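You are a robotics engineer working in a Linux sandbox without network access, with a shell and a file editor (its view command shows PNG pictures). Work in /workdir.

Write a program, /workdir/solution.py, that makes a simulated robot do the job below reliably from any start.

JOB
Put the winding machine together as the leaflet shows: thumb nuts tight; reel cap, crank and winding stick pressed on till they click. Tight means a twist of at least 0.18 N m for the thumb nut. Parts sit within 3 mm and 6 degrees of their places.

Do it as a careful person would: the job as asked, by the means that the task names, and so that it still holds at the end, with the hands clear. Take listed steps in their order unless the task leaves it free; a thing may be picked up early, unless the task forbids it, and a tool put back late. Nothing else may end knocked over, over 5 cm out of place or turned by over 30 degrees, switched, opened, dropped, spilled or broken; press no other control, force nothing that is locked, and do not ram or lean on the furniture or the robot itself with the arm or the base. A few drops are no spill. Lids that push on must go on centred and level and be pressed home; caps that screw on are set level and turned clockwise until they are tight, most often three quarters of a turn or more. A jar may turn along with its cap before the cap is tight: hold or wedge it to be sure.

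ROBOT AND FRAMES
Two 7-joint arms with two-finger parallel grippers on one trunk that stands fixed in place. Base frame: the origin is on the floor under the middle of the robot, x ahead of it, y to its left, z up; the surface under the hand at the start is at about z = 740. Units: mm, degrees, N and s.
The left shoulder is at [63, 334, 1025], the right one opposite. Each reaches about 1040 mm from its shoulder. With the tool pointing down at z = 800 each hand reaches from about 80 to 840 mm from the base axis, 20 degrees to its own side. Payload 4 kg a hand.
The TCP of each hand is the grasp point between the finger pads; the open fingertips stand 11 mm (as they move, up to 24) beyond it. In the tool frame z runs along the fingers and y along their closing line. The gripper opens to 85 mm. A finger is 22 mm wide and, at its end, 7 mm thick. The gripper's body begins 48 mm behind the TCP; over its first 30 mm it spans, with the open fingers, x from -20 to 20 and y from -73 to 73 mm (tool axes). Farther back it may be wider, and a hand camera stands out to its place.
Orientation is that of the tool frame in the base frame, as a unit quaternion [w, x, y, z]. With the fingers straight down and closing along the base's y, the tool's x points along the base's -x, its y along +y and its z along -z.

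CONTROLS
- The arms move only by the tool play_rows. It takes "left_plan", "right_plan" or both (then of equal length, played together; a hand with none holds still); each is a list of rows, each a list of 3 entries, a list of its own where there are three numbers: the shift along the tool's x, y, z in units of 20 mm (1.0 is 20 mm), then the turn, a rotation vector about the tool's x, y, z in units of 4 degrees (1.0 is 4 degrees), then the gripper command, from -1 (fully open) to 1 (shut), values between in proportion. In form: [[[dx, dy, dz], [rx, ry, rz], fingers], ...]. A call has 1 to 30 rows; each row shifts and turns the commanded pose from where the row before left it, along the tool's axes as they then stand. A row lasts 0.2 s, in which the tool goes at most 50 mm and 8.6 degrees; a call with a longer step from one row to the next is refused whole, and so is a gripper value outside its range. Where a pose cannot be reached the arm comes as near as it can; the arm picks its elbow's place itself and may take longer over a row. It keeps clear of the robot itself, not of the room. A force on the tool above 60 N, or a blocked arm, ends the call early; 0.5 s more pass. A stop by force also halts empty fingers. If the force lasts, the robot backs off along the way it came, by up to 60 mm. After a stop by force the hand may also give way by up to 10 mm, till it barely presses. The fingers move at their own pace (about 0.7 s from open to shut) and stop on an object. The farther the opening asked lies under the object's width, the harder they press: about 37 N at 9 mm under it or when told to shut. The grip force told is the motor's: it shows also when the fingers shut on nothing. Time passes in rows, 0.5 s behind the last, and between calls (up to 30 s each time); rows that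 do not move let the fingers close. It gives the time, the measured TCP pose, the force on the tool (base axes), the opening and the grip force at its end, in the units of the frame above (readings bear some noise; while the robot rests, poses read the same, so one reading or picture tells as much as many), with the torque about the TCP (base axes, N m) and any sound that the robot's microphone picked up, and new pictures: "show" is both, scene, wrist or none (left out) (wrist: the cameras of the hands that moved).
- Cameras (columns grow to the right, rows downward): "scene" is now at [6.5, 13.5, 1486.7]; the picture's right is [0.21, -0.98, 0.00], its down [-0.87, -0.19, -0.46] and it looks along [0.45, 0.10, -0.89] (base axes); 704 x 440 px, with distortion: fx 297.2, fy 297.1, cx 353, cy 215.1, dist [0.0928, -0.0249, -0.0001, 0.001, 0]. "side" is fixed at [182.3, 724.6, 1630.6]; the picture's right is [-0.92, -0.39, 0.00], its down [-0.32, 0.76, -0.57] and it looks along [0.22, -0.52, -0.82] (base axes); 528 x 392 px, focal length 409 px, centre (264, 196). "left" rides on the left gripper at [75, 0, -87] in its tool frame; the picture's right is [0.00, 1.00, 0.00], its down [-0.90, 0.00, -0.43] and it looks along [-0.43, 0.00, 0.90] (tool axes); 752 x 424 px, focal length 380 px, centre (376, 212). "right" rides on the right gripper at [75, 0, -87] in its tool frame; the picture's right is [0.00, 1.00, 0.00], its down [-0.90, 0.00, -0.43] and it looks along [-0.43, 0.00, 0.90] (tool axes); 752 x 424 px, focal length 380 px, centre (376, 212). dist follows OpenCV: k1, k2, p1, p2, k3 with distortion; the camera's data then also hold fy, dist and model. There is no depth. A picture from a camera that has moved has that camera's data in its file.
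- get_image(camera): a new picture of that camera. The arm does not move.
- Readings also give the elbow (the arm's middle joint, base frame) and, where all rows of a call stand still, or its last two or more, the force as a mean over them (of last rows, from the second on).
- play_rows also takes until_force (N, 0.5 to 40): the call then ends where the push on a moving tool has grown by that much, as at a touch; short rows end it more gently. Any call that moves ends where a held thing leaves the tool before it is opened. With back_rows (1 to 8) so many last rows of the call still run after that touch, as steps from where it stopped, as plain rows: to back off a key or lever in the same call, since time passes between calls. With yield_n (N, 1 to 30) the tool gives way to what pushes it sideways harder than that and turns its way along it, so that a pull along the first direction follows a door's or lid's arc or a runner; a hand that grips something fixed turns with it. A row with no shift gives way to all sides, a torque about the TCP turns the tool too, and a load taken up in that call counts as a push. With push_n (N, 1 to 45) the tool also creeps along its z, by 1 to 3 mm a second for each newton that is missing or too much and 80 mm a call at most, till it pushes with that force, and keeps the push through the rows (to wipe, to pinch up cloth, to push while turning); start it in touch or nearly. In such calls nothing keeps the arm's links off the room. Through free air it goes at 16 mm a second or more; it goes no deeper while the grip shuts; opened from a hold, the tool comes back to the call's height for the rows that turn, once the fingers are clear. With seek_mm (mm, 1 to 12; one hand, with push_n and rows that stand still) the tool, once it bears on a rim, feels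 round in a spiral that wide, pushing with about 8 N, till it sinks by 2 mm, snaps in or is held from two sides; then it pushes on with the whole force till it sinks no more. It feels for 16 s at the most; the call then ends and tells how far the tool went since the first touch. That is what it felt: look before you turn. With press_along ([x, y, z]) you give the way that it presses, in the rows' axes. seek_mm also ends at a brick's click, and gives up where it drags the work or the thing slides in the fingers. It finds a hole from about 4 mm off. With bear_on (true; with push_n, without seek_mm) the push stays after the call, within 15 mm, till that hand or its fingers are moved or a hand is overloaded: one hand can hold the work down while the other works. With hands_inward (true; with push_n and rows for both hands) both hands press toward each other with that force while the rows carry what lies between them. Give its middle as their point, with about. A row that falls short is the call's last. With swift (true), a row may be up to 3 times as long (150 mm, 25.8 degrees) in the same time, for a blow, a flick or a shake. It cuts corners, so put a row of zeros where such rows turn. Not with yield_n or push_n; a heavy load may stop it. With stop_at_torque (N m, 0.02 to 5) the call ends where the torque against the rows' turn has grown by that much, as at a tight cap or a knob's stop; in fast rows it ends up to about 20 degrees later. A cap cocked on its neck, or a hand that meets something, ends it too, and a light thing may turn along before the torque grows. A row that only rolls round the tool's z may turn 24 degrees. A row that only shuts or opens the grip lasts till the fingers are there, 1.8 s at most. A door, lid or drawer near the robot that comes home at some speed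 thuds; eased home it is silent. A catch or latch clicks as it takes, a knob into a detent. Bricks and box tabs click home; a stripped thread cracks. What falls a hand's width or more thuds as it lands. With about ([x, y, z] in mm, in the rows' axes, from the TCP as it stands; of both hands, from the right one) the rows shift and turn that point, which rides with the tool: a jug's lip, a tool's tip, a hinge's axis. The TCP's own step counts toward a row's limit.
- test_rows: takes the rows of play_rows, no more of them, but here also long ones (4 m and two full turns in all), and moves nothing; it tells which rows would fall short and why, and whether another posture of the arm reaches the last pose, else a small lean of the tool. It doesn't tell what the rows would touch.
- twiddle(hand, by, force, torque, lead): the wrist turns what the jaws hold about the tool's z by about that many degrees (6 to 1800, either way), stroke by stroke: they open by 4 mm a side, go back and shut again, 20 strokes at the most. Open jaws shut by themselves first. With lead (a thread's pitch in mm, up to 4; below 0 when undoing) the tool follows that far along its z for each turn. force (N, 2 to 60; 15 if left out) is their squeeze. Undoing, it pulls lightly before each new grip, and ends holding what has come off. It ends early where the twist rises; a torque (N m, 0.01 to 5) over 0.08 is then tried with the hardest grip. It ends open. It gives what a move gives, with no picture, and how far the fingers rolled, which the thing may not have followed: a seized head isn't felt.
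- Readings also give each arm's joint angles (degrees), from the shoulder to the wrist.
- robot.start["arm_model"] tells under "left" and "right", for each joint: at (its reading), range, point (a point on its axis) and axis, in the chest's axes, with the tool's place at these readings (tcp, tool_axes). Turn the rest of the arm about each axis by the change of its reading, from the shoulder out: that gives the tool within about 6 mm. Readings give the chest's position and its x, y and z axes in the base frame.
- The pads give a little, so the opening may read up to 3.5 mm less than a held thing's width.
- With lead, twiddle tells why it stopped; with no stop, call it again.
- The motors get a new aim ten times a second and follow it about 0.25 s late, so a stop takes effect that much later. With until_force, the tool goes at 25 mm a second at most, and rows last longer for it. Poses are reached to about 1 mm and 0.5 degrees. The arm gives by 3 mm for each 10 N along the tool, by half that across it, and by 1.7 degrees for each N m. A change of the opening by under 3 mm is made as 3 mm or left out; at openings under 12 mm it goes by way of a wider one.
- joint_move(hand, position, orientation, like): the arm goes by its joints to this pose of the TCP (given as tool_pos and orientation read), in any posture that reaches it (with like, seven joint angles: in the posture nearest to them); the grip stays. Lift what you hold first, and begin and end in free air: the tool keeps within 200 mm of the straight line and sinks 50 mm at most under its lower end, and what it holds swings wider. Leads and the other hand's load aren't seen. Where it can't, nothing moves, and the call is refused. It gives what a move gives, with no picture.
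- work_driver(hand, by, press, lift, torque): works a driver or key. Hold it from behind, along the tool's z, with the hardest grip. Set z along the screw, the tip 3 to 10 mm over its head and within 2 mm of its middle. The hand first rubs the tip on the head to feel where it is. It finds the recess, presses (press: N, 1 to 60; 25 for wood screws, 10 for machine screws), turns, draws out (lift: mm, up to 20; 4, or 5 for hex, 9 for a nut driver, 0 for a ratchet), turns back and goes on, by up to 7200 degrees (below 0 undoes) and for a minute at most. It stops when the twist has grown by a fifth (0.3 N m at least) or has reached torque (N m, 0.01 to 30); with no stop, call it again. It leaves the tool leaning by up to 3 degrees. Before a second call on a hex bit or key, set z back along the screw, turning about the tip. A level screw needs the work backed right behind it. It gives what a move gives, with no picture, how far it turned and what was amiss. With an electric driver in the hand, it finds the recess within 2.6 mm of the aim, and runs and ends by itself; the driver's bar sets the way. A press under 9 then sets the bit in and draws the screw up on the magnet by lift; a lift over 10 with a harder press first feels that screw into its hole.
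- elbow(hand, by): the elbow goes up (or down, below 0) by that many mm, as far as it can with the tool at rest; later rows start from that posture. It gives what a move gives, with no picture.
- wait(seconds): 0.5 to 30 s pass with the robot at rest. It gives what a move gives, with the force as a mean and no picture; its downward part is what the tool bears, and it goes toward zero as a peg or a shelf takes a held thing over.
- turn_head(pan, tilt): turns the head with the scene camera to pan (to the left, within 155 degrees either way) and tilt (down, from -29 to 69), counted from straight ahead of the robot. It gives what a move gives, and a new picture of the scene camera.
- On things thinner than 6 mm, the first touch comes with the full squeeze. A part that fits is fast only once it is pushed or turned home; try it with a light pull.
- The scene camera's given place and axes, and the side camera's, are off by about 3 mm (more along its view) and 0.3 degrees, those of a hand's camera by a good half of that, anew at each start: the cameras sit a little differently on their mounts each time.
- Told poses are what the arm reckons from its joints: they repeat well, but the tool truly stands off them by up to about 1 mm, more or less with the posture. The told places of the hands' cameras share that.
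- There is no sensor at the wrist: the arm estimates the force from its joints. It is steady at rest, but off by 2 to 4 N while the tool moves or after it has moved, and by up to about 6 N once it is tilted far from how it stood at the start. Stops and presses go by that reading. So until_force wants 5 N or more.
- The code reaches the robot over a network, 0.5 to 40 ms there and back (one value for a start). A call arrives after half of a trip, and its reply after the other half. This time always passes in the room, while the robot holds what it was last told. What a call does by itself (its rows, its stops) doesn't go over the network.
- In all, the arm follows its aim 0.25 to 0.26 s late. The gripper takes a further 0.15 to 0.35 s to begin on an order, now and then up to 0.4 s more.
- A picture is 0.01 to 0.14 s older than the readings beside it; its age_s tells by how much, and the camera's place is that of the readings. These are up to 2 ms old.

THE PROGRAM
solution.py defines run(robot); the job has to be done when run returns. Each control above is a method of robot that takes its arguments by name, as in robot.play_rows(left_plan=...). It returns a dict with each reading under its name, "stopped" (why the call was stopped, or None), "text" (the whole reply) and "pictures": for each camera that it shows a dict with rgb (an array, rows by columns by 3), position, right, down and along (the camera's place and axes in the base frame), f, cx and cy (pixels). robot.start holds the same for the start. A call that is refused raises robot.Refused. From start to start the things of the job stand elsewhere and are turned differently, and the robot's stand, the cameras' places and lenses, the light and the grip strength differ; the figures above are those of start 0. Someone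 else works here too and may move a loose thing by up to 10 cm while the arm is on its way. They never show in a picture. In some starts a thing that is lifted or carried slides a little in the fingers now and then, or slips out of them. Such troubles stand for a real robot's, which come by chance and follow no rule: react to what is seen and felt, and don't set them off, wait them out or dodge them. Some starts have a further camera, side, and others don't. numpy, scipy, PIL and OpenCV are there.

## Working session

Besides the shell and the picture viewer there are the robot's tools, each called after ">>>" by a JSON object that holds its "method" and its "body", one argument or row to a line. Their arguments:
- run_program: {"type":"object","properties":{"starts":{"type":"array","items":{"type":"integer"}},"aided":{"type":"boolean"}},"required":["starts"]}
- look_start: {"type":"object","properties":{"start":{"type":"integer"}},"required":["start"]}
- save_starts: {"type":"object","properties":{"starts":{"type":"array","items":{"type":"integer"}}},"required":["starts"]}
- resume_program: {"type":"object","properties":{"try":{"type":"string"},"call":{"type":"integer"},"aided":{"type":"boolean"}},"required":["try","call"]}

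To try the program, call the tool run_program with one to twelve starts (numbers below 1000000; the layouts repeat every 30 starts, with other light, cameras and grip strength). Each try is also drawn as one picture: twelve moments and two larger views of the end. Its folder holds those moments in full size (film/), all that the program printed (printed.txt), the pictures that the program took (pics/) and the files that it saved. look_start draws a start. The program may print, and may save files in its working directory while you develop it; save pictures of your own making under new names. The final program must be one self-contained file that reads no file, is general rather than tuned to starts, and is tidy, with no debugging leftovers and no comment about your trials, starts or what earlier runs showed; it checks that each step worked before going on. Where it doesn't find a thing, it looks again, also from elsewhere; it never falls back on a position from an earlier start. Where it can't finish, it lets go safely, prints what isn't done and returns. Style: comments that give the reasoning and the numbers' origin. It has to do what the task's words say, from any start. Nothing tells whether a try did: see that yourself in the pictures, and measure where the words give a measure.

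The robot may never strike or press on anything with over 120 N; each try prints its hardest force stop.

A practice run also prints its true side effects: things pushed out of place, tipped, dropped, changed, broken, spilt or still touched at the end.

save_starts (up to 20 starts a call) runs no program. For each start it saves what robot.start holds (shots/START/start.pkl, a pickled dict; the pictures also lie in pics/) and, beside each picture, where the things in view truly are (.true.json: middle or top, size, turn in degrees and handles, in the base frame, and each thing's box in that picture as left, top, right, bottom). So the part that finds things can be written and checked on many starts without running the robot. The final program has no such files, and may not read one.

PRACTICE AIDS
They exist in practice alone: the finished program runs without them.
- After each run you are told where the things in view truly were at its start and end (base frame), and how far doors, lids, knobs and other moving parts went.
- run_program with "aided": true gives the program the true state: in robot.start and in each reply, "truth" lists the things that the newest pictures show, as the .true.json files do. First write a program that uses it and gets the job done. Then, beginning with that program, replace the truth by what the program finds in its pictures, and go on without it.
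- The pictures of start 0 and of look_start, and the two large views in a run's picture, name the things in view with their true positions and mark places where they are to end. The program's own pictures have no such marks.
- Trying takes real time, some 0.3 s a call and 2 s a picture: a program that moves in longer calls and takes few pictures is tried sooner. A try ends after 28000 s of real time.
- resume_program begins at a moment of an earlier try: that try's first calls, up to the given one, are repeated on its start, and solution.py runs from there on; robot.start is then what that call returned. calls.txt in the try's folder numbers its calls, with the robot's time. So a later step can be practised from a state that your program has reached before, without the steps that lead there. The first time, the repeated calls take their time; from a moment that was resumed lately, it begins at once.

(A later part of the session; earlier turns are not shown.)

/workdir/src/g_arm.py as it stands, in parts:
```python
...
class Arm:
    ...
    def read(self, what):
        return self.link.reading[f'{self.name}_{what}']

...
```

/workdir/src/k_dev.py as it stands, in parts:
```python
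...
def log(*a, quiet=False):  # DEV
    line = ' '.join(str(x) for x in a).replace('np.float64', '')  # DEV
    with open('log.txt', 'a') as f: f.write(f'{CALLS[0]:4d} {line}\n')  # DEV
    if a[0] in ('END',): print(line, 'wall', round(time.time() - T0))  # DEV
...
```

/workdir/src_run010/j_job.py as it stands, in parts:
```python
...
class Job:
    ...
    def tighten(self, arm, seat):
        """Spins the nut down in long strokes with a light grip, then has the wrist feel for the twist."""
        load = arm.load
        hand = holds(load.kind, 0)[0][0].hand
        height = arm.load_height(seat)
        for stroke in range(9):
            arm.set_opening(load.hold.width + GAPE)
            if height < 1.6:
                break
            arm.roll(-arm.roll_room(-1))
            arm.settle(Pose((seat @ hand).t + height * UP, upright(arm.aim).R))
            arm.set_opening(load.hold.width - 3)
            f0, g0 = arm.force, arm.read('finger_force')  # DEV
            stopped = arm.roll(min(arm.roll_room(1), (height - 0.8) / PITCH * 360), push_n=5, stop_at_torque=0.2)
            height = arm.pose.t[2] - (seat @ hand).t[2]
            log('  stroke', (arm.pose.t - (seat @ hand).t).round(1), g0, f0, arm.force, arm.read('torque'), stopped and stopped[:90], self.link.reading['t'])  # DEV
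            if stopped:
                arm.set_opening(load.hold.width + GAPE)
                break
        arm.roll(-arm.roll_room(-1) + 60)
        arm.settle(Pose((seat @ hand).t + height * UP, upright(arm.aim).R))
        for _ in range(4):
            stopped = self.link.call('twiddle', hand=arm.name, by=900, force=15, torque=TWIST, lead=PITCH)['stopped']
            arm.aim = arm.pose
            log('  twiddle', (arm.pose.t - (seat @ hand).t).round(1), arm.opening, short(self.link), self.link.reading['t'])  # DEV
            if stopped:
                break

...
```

```bash
cd /workdir; free -m; cat /sys/fs/cgroup/memory.max /sys/fs/cgroup/memory.peak /sys/fs/cgroup/memory.events 2>/dev/null; ls runs/011_start94 runs/011_start91; tail -3 runs/011_start94/log.txt runs/011_start94/printed.txt runs/011_start94/calls.txt runs/011_start98/printed.txt; tail -n 3 runs/011_start{91,95,96,102}/log.txt; awk '$1>=350' runs/011_start90/log.txt | cut -c1-330 | head -24
```

```text
               total        used        free      shared  buff/cache   available
Mem:            3984         332        3709          13         134        3652
Swap:              0           0           0
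runs/011_start91:
log.txt
pics
printed.txt
solution.py

runs/011_start94:
calls.txt
film
film.png
log.txt
pics
printed.txt
solution.py
==> runs/011_start91/log.txt <==
  18 tray left [644.6 255.9 744.8] 0.86
  25 plate right [ 0.4 -0.4 -4.9] [676.1 -40.1 750. ] -89.94 0.82
  35 tray right [ 644.  -379.6  745.1] 0.85

==> runs/011_start95/log.txt <==
  35 found block [ 502. -276.  748.] 11 0.56
  35 found thumb nut [496. 280. 752.] 0 0.5
  35 found thumb nut [479. 398. 752.] 0 0.47

==> runs/011_start96/log.txt <==
  18 tray left [489.2 305.3 745.2] 0.86
  25 plate right [ 0.3  1.1 -1.2] [526.2  10.4 750. ] -89.94 0.8
  35 tray right [ 490.9 -289.8  745. ] 0.88

==> runs/011_start102/log.txt <==
  18 tray left [442.3 260.1 744.8] 0.87
  25 plate right [ 0.4 -0.3 -1.5] [476.7 -40.5 750. ] -89.89 0.83
  35 tray right [ 438.  -360.6  745.2] 0.89
 352  seen [-0.2 -0.1  0.1] 0.0 0.82 0.83 seat TRUE p reel [ 0.3 -0.3 -0. ] 
 352 > cap left direct worth 14.1 tilt 0 hand [ 0.   0.  27.8] 0 t 1173.6
 356  see 0.7 [0.87, 0.81] [-0.   0.3  0. ] [0. 0. 0.] TRUE el cap [ 0.7  0.5 -0.3] 
 364  grip 18.0 [0.1 0.1 0.6] [-0.   0.   0.3]
 367    slides [0.84 0.85 0.3  0.32] [-0.5 -0.   0.4]
 367    hover 18.0 TRUE el cap [ 0.1 -0.4  0.6] tilt=1
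 367  plate [0.2 0.4 0. ] 0.91
 371  down [ 0.4 -0.1  1.1] [-0.8 -1.1  2. ] stopped in row 8 (left hand): the force on the tool changed by as much as was asked; the commanded pose now li
 372   press 15 [ 0.1  0.  -0.4] [-4.   0.5 14.8] 
 373    HEARD snap
 373   press 25 [-0.3  0.  -1.3] [-4.5  1.7 24.4] heard: snap
 376  seen [ 0.3 -0.1 -0.1] -0.0 0.77 0.69 seat TRUE el cap [ 0.3 -0.4 -0. ] 
 376 > crank right prepare worth 9.9 tilt 90 hand [ 3.9 24.4  6.8] 90 t 1212.6
 381  see 0.57 [0.75, 0.71] [-0.4  0.  -1.3] [-3.5 -2.5 -0.1] TRUE  crank [ 1.1 -0.   0.4] tilt=90 yaw=-69.0
 386  grip 14.0 [-0.1  0.  -0.7] [-0.5  0.   0.2]
 390    slides [0.79 0.8  0.79 0.64] [-0.2 -0.4  0.1]
 390    hover 14.0 TRUE  crank [ 0.4 -0.   0.5] tilt=90 yaw=-90.0
 394  down [-0.6  1.   0. ] [-1.3  0.3  3.8] 
 396 > crank right prepare worth 12.1 tilt 90 hand [36.  18.3 41.2] 35 t 1252.4
 399 travel stopped the arm fell short [346. 335. 850.] [344. 334. 798.] right hand out of reach, approached as far as the arm can: row 9 (row 9: the arm would meet the other arm; sho
 399 TROUBLE the right arm was stopped on its way (the arm fell short)
 400 travel stopped the arm fell short [345. 332. 850.] [ 330. -600. 1080.] right hand out of reach, approached as far as the arm can: row 1 (row 1: the arm would meet the other arm; sho
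 400 TROUBLE the right arm was stopped on its way (the arm fell short)
 401 travel stopped the arm fell short [345. 332. 850.] [ 330. -600. 1080.] right hand out of reach, approached as far as the arm can: row 1 (row 1: the arm would meet the other arm; shotail: option used in invalid context -- 3
```

```bash
cd /workdir; for s in 90 92 93 97; do echo == $s; grep -E 'PROBE|again|twiddle' runs/011_start$s/log.txt | sed -E "s/\{'name.*//; s/the twist at the wrist rose to the torque asked for/TQ/; s/fingers rolled://; s/strokes://; s/stopped: //" | cut -c1-190; done; for s in 92 93 97; do echo == $s; awk '/> cap/{p=1} p' runs/011_start$s/log.txt | grep -E '>|press|top|seen|down|seek|TROUBLE| see ' | sed -E 's/stopped in row[^|]*//' | cut -c1-150; done
```

```text
== 90
 111  seek [ 1.1 -0.5 -2. ] [-1.6  1.6  2. ] the left tool went since the first touch: [1.0, 1.8, -40.3] | stopped in row 3 (left hand): it sank and bears again, or is held from two sides; t
 171   twiddle [-0.4  0.8  4.9] 38.8  940.0 |  6 378.7
 172   twiddle [-0.8  0.6  3.6] 38.8  720.0 |  5 438.7
 173   twiddle [-0.7  0.7  2.8] 38.8  360.0 |  3 471.2
 174   twiddle [-0.3  0.2  2.7] 38.8  143.0 |  3 | TQ 497.5
 188   PROBE [(0.0, -0.0, -96.0), (-0.07, -0.4, -96.0), (0.06, -1.4, -95.0), (-0.09, -1.8, -94.0), (-0.03, -2.8, -94.0), (-0.02, -3.3, -93.0), (-0.04, -4.1, -92.0)] 
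 189   again  1.0 |  2 | TQ
 209   twiddle [0.1 0.9 5.3] 38.8  980.0 |  6 621.7
 210   twiddle [0.1 0.9 3.9] 38.8  720.0 |  5 680.8
 211   twiddle [0.3 0.8 3.1] 38.8  360.0 |  3 713.1
 212   twiddle [-1.2 -0.5  4. ] 38.4  123.0 |  3 | TQ 740.7
 308   twiddle [ 0.2 -0.5  5.2] 38.4  870.0 |  6 971.2
 309   twiddle [0.8 0.2 3.6] 38.4  720.0 |  5 1031.2
 310   twiddle [ 0.5 -0.2  2.6] 38.4  360.0 |  3 1063.7
 311   twiddle [ 0.5 -0.   1.9] 38.4  193.0 |  4 | TQ 1099.9
== 92
  54  seek [ 1.3 -0.5  0.9] [ 1.3 -0.4  2.2] the right tool went since the first touch: [-0.6, -0.8, -14.9] | stopped in row 3 (right hand): it sank and bears again, or is held from two side
  74  seek [ 2.2 -0.7 -0.7] [1.2 0.3 0.9] the right tool went since the first touch: [-1.0, -1.0, 0.0] | stopped in row 3 (right hand): it sank and bears again, or is held from two sides; th
 177   twiddle [-1.  -0.7  4.7] 38.7  850.0 |  6 391.7
 178   twiddle [-1.1 -0.4  2.7] 38.7  720.0 |  5 450.5
 179   twiddle [-0.9 -0.6  1.2] 38.7  360.0 |  3 482.1
 180   twiddle [0.2 0.7 0.8] 38.5  258.0 |  5 | TQ 529.4
 194   PROBE [(0.0, 0.0, -100.0), (-0.13, -0.4, -100.0), (-0.19, -1.2, -99.0), (-0.16, -2.2, -99.0), (-0.15, -2.6, -98.0), (-0.1, -3.4, -98.0), (-0.11, -4.0, -97.0)] 
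 195   again  2.0 |  2 | TQ
 212   twiddle [-0.7 -0.6  4.5] 38.7  850.0 |  6 633.8
 213   twiddle [-1.4 -1.   3.5] 38.7  720.0 |  5 693.5
 214   twiddle [-1.2 -0.7  2.8] 38.5  360.0 |  3 726.1
 215   twiddle [0.3 0.  1.8] 38.5  258.0 |  4 | TQ 765.2
 295   twiddle [-0.2 -0.3  3.3] 38.5  860.0 |  6 946.0
 296   twiddle [-0.2 -0.3  0.6] 38.0  720.0 |  5 1005.8
 297   twiddle [-0.3 -0.5 -0.8] 38.0  360.0 |  3 1038.0
 298   twiddle [ 0.2  0.1 -1.9] 38.0  233.0 |  5 | TQ 1086.0
 399  seek [ 2.5 -0.4  2.7] [-0.1 -0.4  0.2] the right tool went since the first touch: [-1.0, -3.4, -8.7] | stopped in row 3 (right hand): it sank and bears again, or is held from two sides
== 93
  71  seek [ 0.1 -0.1 -1.3] [-0.9  0.5  2.7] the right tool went since the first touch: [-0.4, 0.0, -14.4] | stopped in row 3 (right hand): it sank and bears again, or is held from two sides
 186  seek [-1.8 -1.4  1.1] [-0.8 -1.2  0.1] the right tool went since the first touch: [-1.3, 1.8, -8.5] | stopped in row 3 (right hand): it sank and bears again, or is held from two sides;
 206   twiddle [-1.2 -0.3  3.6] 38.9  950.0 |  6 442.7
 207   twiddle [-0.8 -0.4  1.1] 38.9  720.0 |  5 502.4
 208   twiddle [-1.1 -0.2 -0.5] 38.9  360.0 |  3 535.3
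 209   twiddle [-0.4 -0.5 -1.4] 38.3  157.0 |  4 | TQ 570.1
 223   PROBE [(0.0, -0.0, -97.0), (-0.1, -0.4, -97.0), (-0.13, -0.9, -97.0), (-0.12, -1.9, -97.0), (-0.14, -2.4, -96.0), (-0.15, -3.1, -96.0), (-0.21, -3.7, -96.0)] 
 224   again  2.0 |  2 | TQ
 244   twiddle [-0.4 -0.8  4.3] 38.3  980.0 |  6 692.1
 245   twiddle [-0.6  0.1  2.6] 38.3  720.0 |  6 760.8
 246   twiddle [-0.5 -0.4  1.2] 38.3  360.0 |  4 794.0
 247   twiddle [0.2 0.1 0.4] 38.9  113.0 |  3 | TQ 809.8
 334   twiddle [-0.6 -0.2  4.8] 38.3  820.0 |  6 1019.3
 335   twiddle [-0.6 -0.6  3.2] 38.3  720.0 |  5 1079.0
 336   twiddle [-0.6 -1.   2.4] 38.3  360.0 |  3 1111.5
 337   twiddle [0.  0.3 1.9] 38.3  264.0 |  4 | TQ 1151.5
 419  seek [ 0.3 -0.   1. ] [-1.1 -0.3  1.4] the left tool went since the first touch: [-0.2, 0.0, -6.5] | stopped in row 3 (left hand): it sank and bears again, or is held from two sides; t
== 97
 208   twiddle [-0.1  0.   4.3] 38.4  840.0 |  6 475.9
 209   twiddle [ 0.2 -0.3  1.4] 38.4  720.0 |  5 536.1
 210   twiddle [0.1 0.  0.3] 38.4  360.0 |  3 568.7
 211   twiddle [ 0.3  0.9 -0.2] 38.4  244.0 |  4 | TQ 607.0
 225   PROBE [(0.0, -0.0, 71.0), (-0.21, -0.4, 72.0), (-0.06, -1.3, 72.0), (-0.2, -1.8, 72.0), (-0.26, -2.8, 72.0), (-0.14, -3.5, 73.0), (-0.14, -4.0, 73.0)] 
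 226   again  15.0 |  2 | TQ
 246   twiddle [ 0.8 -0.   1.5] 39.0  840.0 |  6 725.0
 247   twiddle [-0.6 -0.6 -0.8] 38.4  720.0 |  5 783.9
 248   twiddle [-0.8 -0.8 -1.8] 38.4  360.0 |  3 816.2
 249   twiddle [-1.3 -0.3 -2.9] 38.1  258.0 |  4 | TQ 855.6
 329   twiddle [-0.1 -0.6  4.3] 38.4  850.0 |  6 1058.0
 330   twiddle [-0.4 -1.2  2.8] 38.4  720.0 |  5 1118.2
 331   twiddle [-0.5 -1.3  1.5] 38.4  360.0 |  3 1150.6
 332   twiddle [0.7 0.2 0.9] 38.4  219.0 |  4 | TQ 1188.9
== 92
 339 > cap left direct worth 13.9 tilt 0 hand [ 0.   0.  27.8] 0 t 1148.7
 343  see 0.75 [0.89, 0.84] [-0.6 -0.1  0. ] [0. 0. 0.] TRUE el cap [0.6 0.2 0.2] 
 355  down [ 0.  -0.4  1. ] [-1.2  0.6  1.7] 
 356   press 15 [-0.1 -0.1 -0.3] [-5.   2.1 15. ] 
 357   press 25 [-0.3  0.4 -0.9] [-4.7  1.8 25.6] heard: snap
 360  seen [ 0.1 -0.1 -0.1] 0.0 0.77 0.74 seat TRUE el cap [ 0.7 -0.2  0.1] 
 360 > crank right prepare worth 11.9 tilt 90 hand [36.  21.7 37. ] 55 t 1180.0
 365  see 0.47 [0.66, 0.64] [ 0.3  1.1 -0.7] [ 3.2 -1.1 -0.6] TRUE  crank [-0.9 -1.7  2. ] tilt=90 yaw=-9.0
 377  down [-0.2 -0.2  2.5] [-0.8 -1.5  1.6] 
 379 > crank right direct worth 13.1 tilt 1 hand [ 0.   0.  25.8] 0 t 1216.7
 383  see 0.59 [0.8, 0.66] [ 1.2 -0.9  0.1] [-0.7 -2.7  0.4] TRUE  crank [-1.2 -0.6  0.4] tilt=4 yaw=-8.0
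 398  down [-0.3  0.2 11.3] [-0.1 -0.2  0.9] 
 399  seek [ 2.5 -0.4  2.7] [-0.1 -0.4  0.2] the right tool went since the first touch: [-1.0, -3.4, -8.7] | 
 400   press 15 [ 0.7  0.4 -0.4] [-2.5 -1.7 14.8] 
 401   press 25 [-0.1  0.8 -7.8] [-3.  -0.9 22. ] 
 408   top [ 0.3 -0.1  0.9] [0.3 0.1 0.7]
 409   press 30 [ 0.2  0.5 -1.8] [-2.9 -2.3 29.2] heard: snap
 412  seen [ 1.6  0.1 -0.6] 0.8 0.66 0.77 seat TRUE  crank [ 0.1 -2.4 -0.8] tilt=1 yaw=-89.0
 412 > stick right direct worth 14.1 tilt 0 hand [ 0.   0.  26.2] 0 t 1271.4
 416  see 0.69 [0.96, 0.87] [0.3 0.5 0. ] [0. 0. 0.] TRUE mb nut [142.2 133.    7.6] 
 426  down [0.3 0.1 5.9] [-0.6  0.2  0.6] 
 427   press 15 [ 0.1  0.5 -2.4] [-3.4 -3.1 14.6] 
 428   press 25 [  0.2   1.2 -12.8] [-3.1 -1.1 20.2] heard: snap
 431  seen [-0.2 -0.1  0.8] -0.0 0.77 0.47 seat TRUE  wheel [ -0.5  -1.1 -48.2] 
== 93
 402 > cap left direct worth 14.8 tilt 0 hand [ 0.   0.  27.8] 0 t 1272.8
 406  see 0.77 [0.9, 0.86] [0.1 0.1 0. ] [0. 0. 0.] TRUE el cap [ 0.2 -0.5 -0.1] 
 418  down [0.3 0.  7.4] [-0.9 -0.8  0.7] 
 419  seek [ 0.3 -0.   1. ] [-1.1 -0.3  1.4] the left tool went since the first touch: [-0.2, 0.0, -6.5] | 
 420   press 15 [ 0.3  0.3 -0.2] [-4.7  1.3 14.3] 
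 421   press 25 [-0.4 -0.2 -0.5] [-4.   1.8 24.1] 
 428   top [0.8 0.5 0.8] [-3.4  0.8  5.4]
 429   press 30 [-1.2  1.1 -9.4] [-6.2  3.3 28.2] heard: snap
 432  seen [ 0.4  0.  -0.4] 0.0 0.74 0.45 seat TRUE el cap [-0.2 -0.1  0. ] 
 432 > crank right prepare worth 13.2 tilt 89 hand [36.  20.1 35.9] 55 t 1323.7
 437  see 0.47 [0.54, 0.66] [-1.3 -0.6  4.2] [0.7 7.9 0.7] TRUE  crank [-0.8  0.9  1.2] tilt=90 yaw=18.0
 437 TROUBLE the crank lies a little otherwise than it was seen
 437 > crank right prepare worth 12.3 tilt 92 hand [36.  22.5 37.6] 55 t 1338.9
 441  see 0.42 [0.63, 0.62] [0.1 0.7 0.3] [ 2.6  0.2 -1. ] TRUE  crank [-0.7  0.5  1.5] tilt=90 yaw=18.0
 457  down [-0.  -0.7  3.1] [-0.6 -1.2  2.4] 
 459 > crank right direct worth 13.7 tilt 1 hand [ 0.   0.  25.8] 0 t 1380.6
 463  see 0.51 [0.76, 0.64] [-0.5 -6.   0.3] [ 0.2  3.9 -7.2] TRUE  crank [-0.7  1.5 -0.1] tilt=4 yaw=175.0
 463 TROUBLE the crank lies a little otherwise than it was seen
 463 > crank right direct worth 13.5 tilt 5 hand [ 0.   0.  26.8] 0 t 1388.9
 467  see 0.45 [0.79, 0.64] [-1.1 -0.3 -0.6] [-0.9  0.8  0.6] TRUE  crank [0.1 1.6 0.4] tilt=4 yaw=175.0
 479  down [-0.3  0.5  0.7] [-1.2  0.2  7. ] 
 480   press 15 [ 0.3  0.1 -0.2] [-2.8  0.7 14.3] 
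 481   press 25 [-0.5  0.2 -9.3] [-2.3  0.7 20.1] 
 488   top [-0.1  0.7  0.3] [-0.1  1.1  3.2]
 489   press 30 [ 0.6  0.2 -1.6] [-5.4  0.9 30. ] heard: snap
 492  seen [-0.   0.6 -0.3] -0.5 0.73 0.6 seat TRUE  crank [-0.2  0.2 -1.2] tilt=1 yaw=-90.0
 492 > stick right direct worth 14.8 tilt 0 hand [ 0.   0.  26.2] 0 t 1440.6
 496  see 0.71 [0.92, 0.88] [0.6 0.2 2.2] [0. 0. 0.] TRUE mb nut [171.7 115.3   5.7] 
 508  down [-0.3  0.7  5.2] [-1.5  0.7  2.6] 
 509   press 15 [ 0.   0.1 -1. ] [-2.7 -1.  14.1] 
 510   press 25 [ -0.4   0.9 -14.4] [-3.5 -1.7 19. ] heard: snap
 513  seen [-0.3  0.   0.5] 0.0 0.8 0.51 seat TRUE  wheel [ -0.5   1.  -48.3] 
== 97
 376 > cap left direct worth 14.8 tilt 0 hand [ 0.   0.  27.8] 0 t 1265.3
 380  see 0.64 [0.87, 0.72] [-0. -0.  0.] [0. 0. 0.] TRUE el cap [ 0.  -0.3  0. ] 
 392  down [-0.3 -0.   2.2] [ 0.1  1.  -1. ] 
 393   press 15 [-0.1 -0.2 -0.3] [-3.1  2.9 15.2] 
 394   press 25 [-0.1 -0.5 -3.3] [-1.1  0.6 22.9] 
 401   top [-0.1  0.3 -0.2] [2.4 0.4 2.6]
 404  seen [ 0.2  0.4 -0.4] 0.0 0.69 0.72 seat TRUE el cap [-0.4 -0.  -0. ] 
 404 > crank right prepare worth 15.1 tilt 90 hand [-5.  20.7  6.8] 90 t 1313.2
 409  see 0.57 [0.74, 0.66] [-0.9 -0.1  1.1] [-2.8  2.  -0.8] TRUE  crank [ 1.3  1.  -0.2] tilt=90 yaw=117.0
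 424  down [-0.2  2.4 -0.3] [ 0.1  1.  -0.4] 
 426 > crank right prepare worth 12.1 tilt 90 hand [36.  21.7 37. ] 55 t 1353.8
 430  see 0.58 [0.71, 0.76] [-0.2 -1.   0.7] [-0.4  0.5  1. ] TRUE  crank [0.7 0.7 0.1] tilt=90 yaw=91.0
 446  down [ 0.2 -1.3  2.2] [-0.7 -1.4  4.4] 
 448 > crank left direct worth 12.7 tilt 1 hand [ 0.   0.  25.8] 0 t 1396.0
 454  see 0.48 [0.72, 0.65] [-1.   1.3  0.7] [-1.4  2.9  1. ] TRUE  crank [ 0.3  0.5 -0.2] tilt=4 yaw=-179.0
 466  down [-0.   1.   1.2] [-1.5  3.6  4.9] 
 467   press 15 [ 0.  -0.6 -0.1] [-3.9  4.8 14.6] 
 468   press 25 [  0.3  -1.1 -15.3] [-5.7  2.9 22. ] 
 475   top [-0.2 -0.   0.1] [ 1.3  1.3 -0.9]
 476   press 30 [ 0.   0.5 -1.9] [-3.2  3.7 28. ] heard: snap
 479  seen [ 0.4  0.2 -0. ] -1.8 0.65 0.58 seat TRUE  crank [ 0.1 -1.6 -1.5] tilt=2 yaw=-92.0
 479 > stick right direct worth 14.4 tilt 0 hand [ 0.   0.  26.2] 0 t 1458.7
 484  see 0.77 [0.92, 0.87] [0.1 0.  2.1] [0. 0. 0.] TRUE mb nut [153.  128.2   5.5] 
 496  down [-0.3  0.1  4.2] [-0.5  1.2  0.9] 
 497   press 15 [ 1.3  0.6 -4.9] [-1.7 -2.1 14.7] heard: snap
 500  seen [-0.3 -0.3  1. ] 0.0 0.84 0.67 seat TRUE  wheel [  0.3   0.6 -48.3] 
```

```bash
cd /workdir; awk '$1>=160 && $1<=186' runs/011_start97/log.txt | cut -c1-200; grep -rhoE "commanded pose now li[^']*" runs/00[0-8]*/printed.txt | sort | uniq -c | sort -rn | head -4 | cut -c1-250; cat > stats.py <<'E'
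import sys,re,glob,numpy as np
def vec(s): return np.array([float(x) for x in s.split()])
for d in sorted(glob.glob(f'runs/{sys.argv[1]}_*'),key=lambda d:int(d.split('start')[1])):
    L=open(d+'/log.txt').read().split('\n'); kind='';o=[];seeks=[]
    for l in L:
        w=l.split()
        if len(w)<2: continue
        V=[vec(x) for x in re.findall(r'\[([-\d. ]+)\]',l)]
        if w[1]=='>': kind=' '.join(w[2:4]).replace(' left','').replace(' right','')[:7]+('*' if 'prepare' in l else ''); o+= [f'{kind}'] if 'prepare' in l else []
        elif w[1]=='see':
            if float(w[2])<.45: o.append(f'{kind} see {w[2]}')
        elif w[1]=='hover' and 'TRUE' in l and 'stick' not in kind:
            if np.linalg.norm(V[0][:2])>1.6 or abs(V[0][2])>2.5: o.append(f'{kind} hoverr {V[0]}')
        elif w[1]=='seek': seeks.append(kind)
        elif w[1]=='seen':
            s=float(l.split(']')[1].split()[1])
            if s<.55 or abs(V[0][2])>2.8: o.append(f'{kind} seen {V[0][2]} {s}')
        elif w[1]=='TROUBLE': o.append(f'{w[0]}!'+' '.join(w[2:])[:60])
        elif w[1]=='END': o.append(' '.join(w[1:]))
    print(d.split('start')[1],'; '.join(o),'| seeks',','.join(seeks))
E
python3 stats.py 011 | cut -c1-700
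```

```text
 162  see 0.71 [0.76, 0.87] [-0.2  0.2  1. ] [0. 0. 0.] TRUE ge bar [ 0.7  2.  -0.7] yaw=-96.0
 167  grip 28.2 [0.8 0.7 0.7] [0.3 0.  0.1]
 171    slides [0.9  0.9  0.76 0.72] [-0.7  0.1 -0.3]
 171    hover 28.2 TRUE ge bar [ 0.   0.8 -0.6] yaw=90.0
 171  plate [-0.2  0.1  0.1] 0.85
 175  down [0.5 0.3 8.9] [-0.1  2.2 -1.2] stopped in row 15 (right hand): the force on the tool changed by as much as was asked; the commanded pose now 
 176  seek [ 0.3  1.1 -0.3] [0.6 6.  0.8] the right tool went since the first touch: [0.8, -1.0, -0.9]
 179  seen [0.5 0.4 0.6] -0.3 0.91 0.83 seat TRUE ge bar [ 0.5  0.2 -0.1] yaw=90.0
 179 > thumb nut left direct worth 13.3 tilt 0 hand [ 0.   0.  32.4] 0 t 362.0
 180 travel stopped the arm fell short [ 304. -589. 1086.] [ 330. -600. 1080.] 
 180 TROUBLE the right arm was stopped on its way (the arm fell short)
     23 commanded pose now lies on the row
90 thumb n*; crank*; crank*; 399!the right arm was stopped on its way (the arm fell short); 400!the right arm was stopped on its way (the arm fell short); 401!the right arm was stopped on its way (the arm fell short); 402!the right arm was stopped on its way (the arm fell short); 403!the right arm was stopped on its way (the arm fell short); 404!the right arm was stopped on its way (the arm fell short); 405!the right arm was stopped on its way (the arm fell short); 406!the right arm was stopped on its way (the arm fell short); 407!the right arm was stopped on its way (the arm fell short); END 15 1269.7 | seeks sleeve
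91  | seeks 
92 spindle hoverr [-0.8 -1.4  0.4]; sleeve hoverr [-0.5 -1.6  2.2]; sleeve hoverr [0.6 1.  6.5]; bridge  hoverr [-1.1 -1.4  0.1]; crank*; END 17 1311.9 | seeks spindle,idler w,crank
93 spindle hoverr [-1.   1.8  0.3]; idler w hoverr [-0.7  2.2  2.2]; drive w hoverr [-0.7  1.8  1.4]; sleeve*; sleeve hoverr [-0.6  2.4  2.2]; sleeve*; sleeve hoverr [-1.   2.3  2.5]; thumb n see 0.44; thumb n hoverr [-0.9  1.8  1.6]; thumb n hoverr [-0.3  2.2  0.8]; roller*; crank*; 437!the crank lies a little otherwise than it was seen; crank*; crank* see 0.42; crank* hoverr [-1.1 -3.4 -0.2]; 463!the crank lies a little otherwise than it was seen; END 17 1485.9 | seeks idler w,bridge ,cap
94  | seeks 
95  | seeks 
96  | seeks 
97 idler w hoverr [0.3 2.7 2. ]; 86!the right arm was stopped on its way (stopped in row 11 (rig; 86!the drive wheel slipped out of the fingers; 180!the right arm was stopped on its way (the arm fell short); crank*; crank*; crank* hoverr [0.5 1.8 0.2]; END 17 1510.0 | seeks bridge 
98  | seeks 
102  | seeks 
103  | seeks 
106  | seeks 
```

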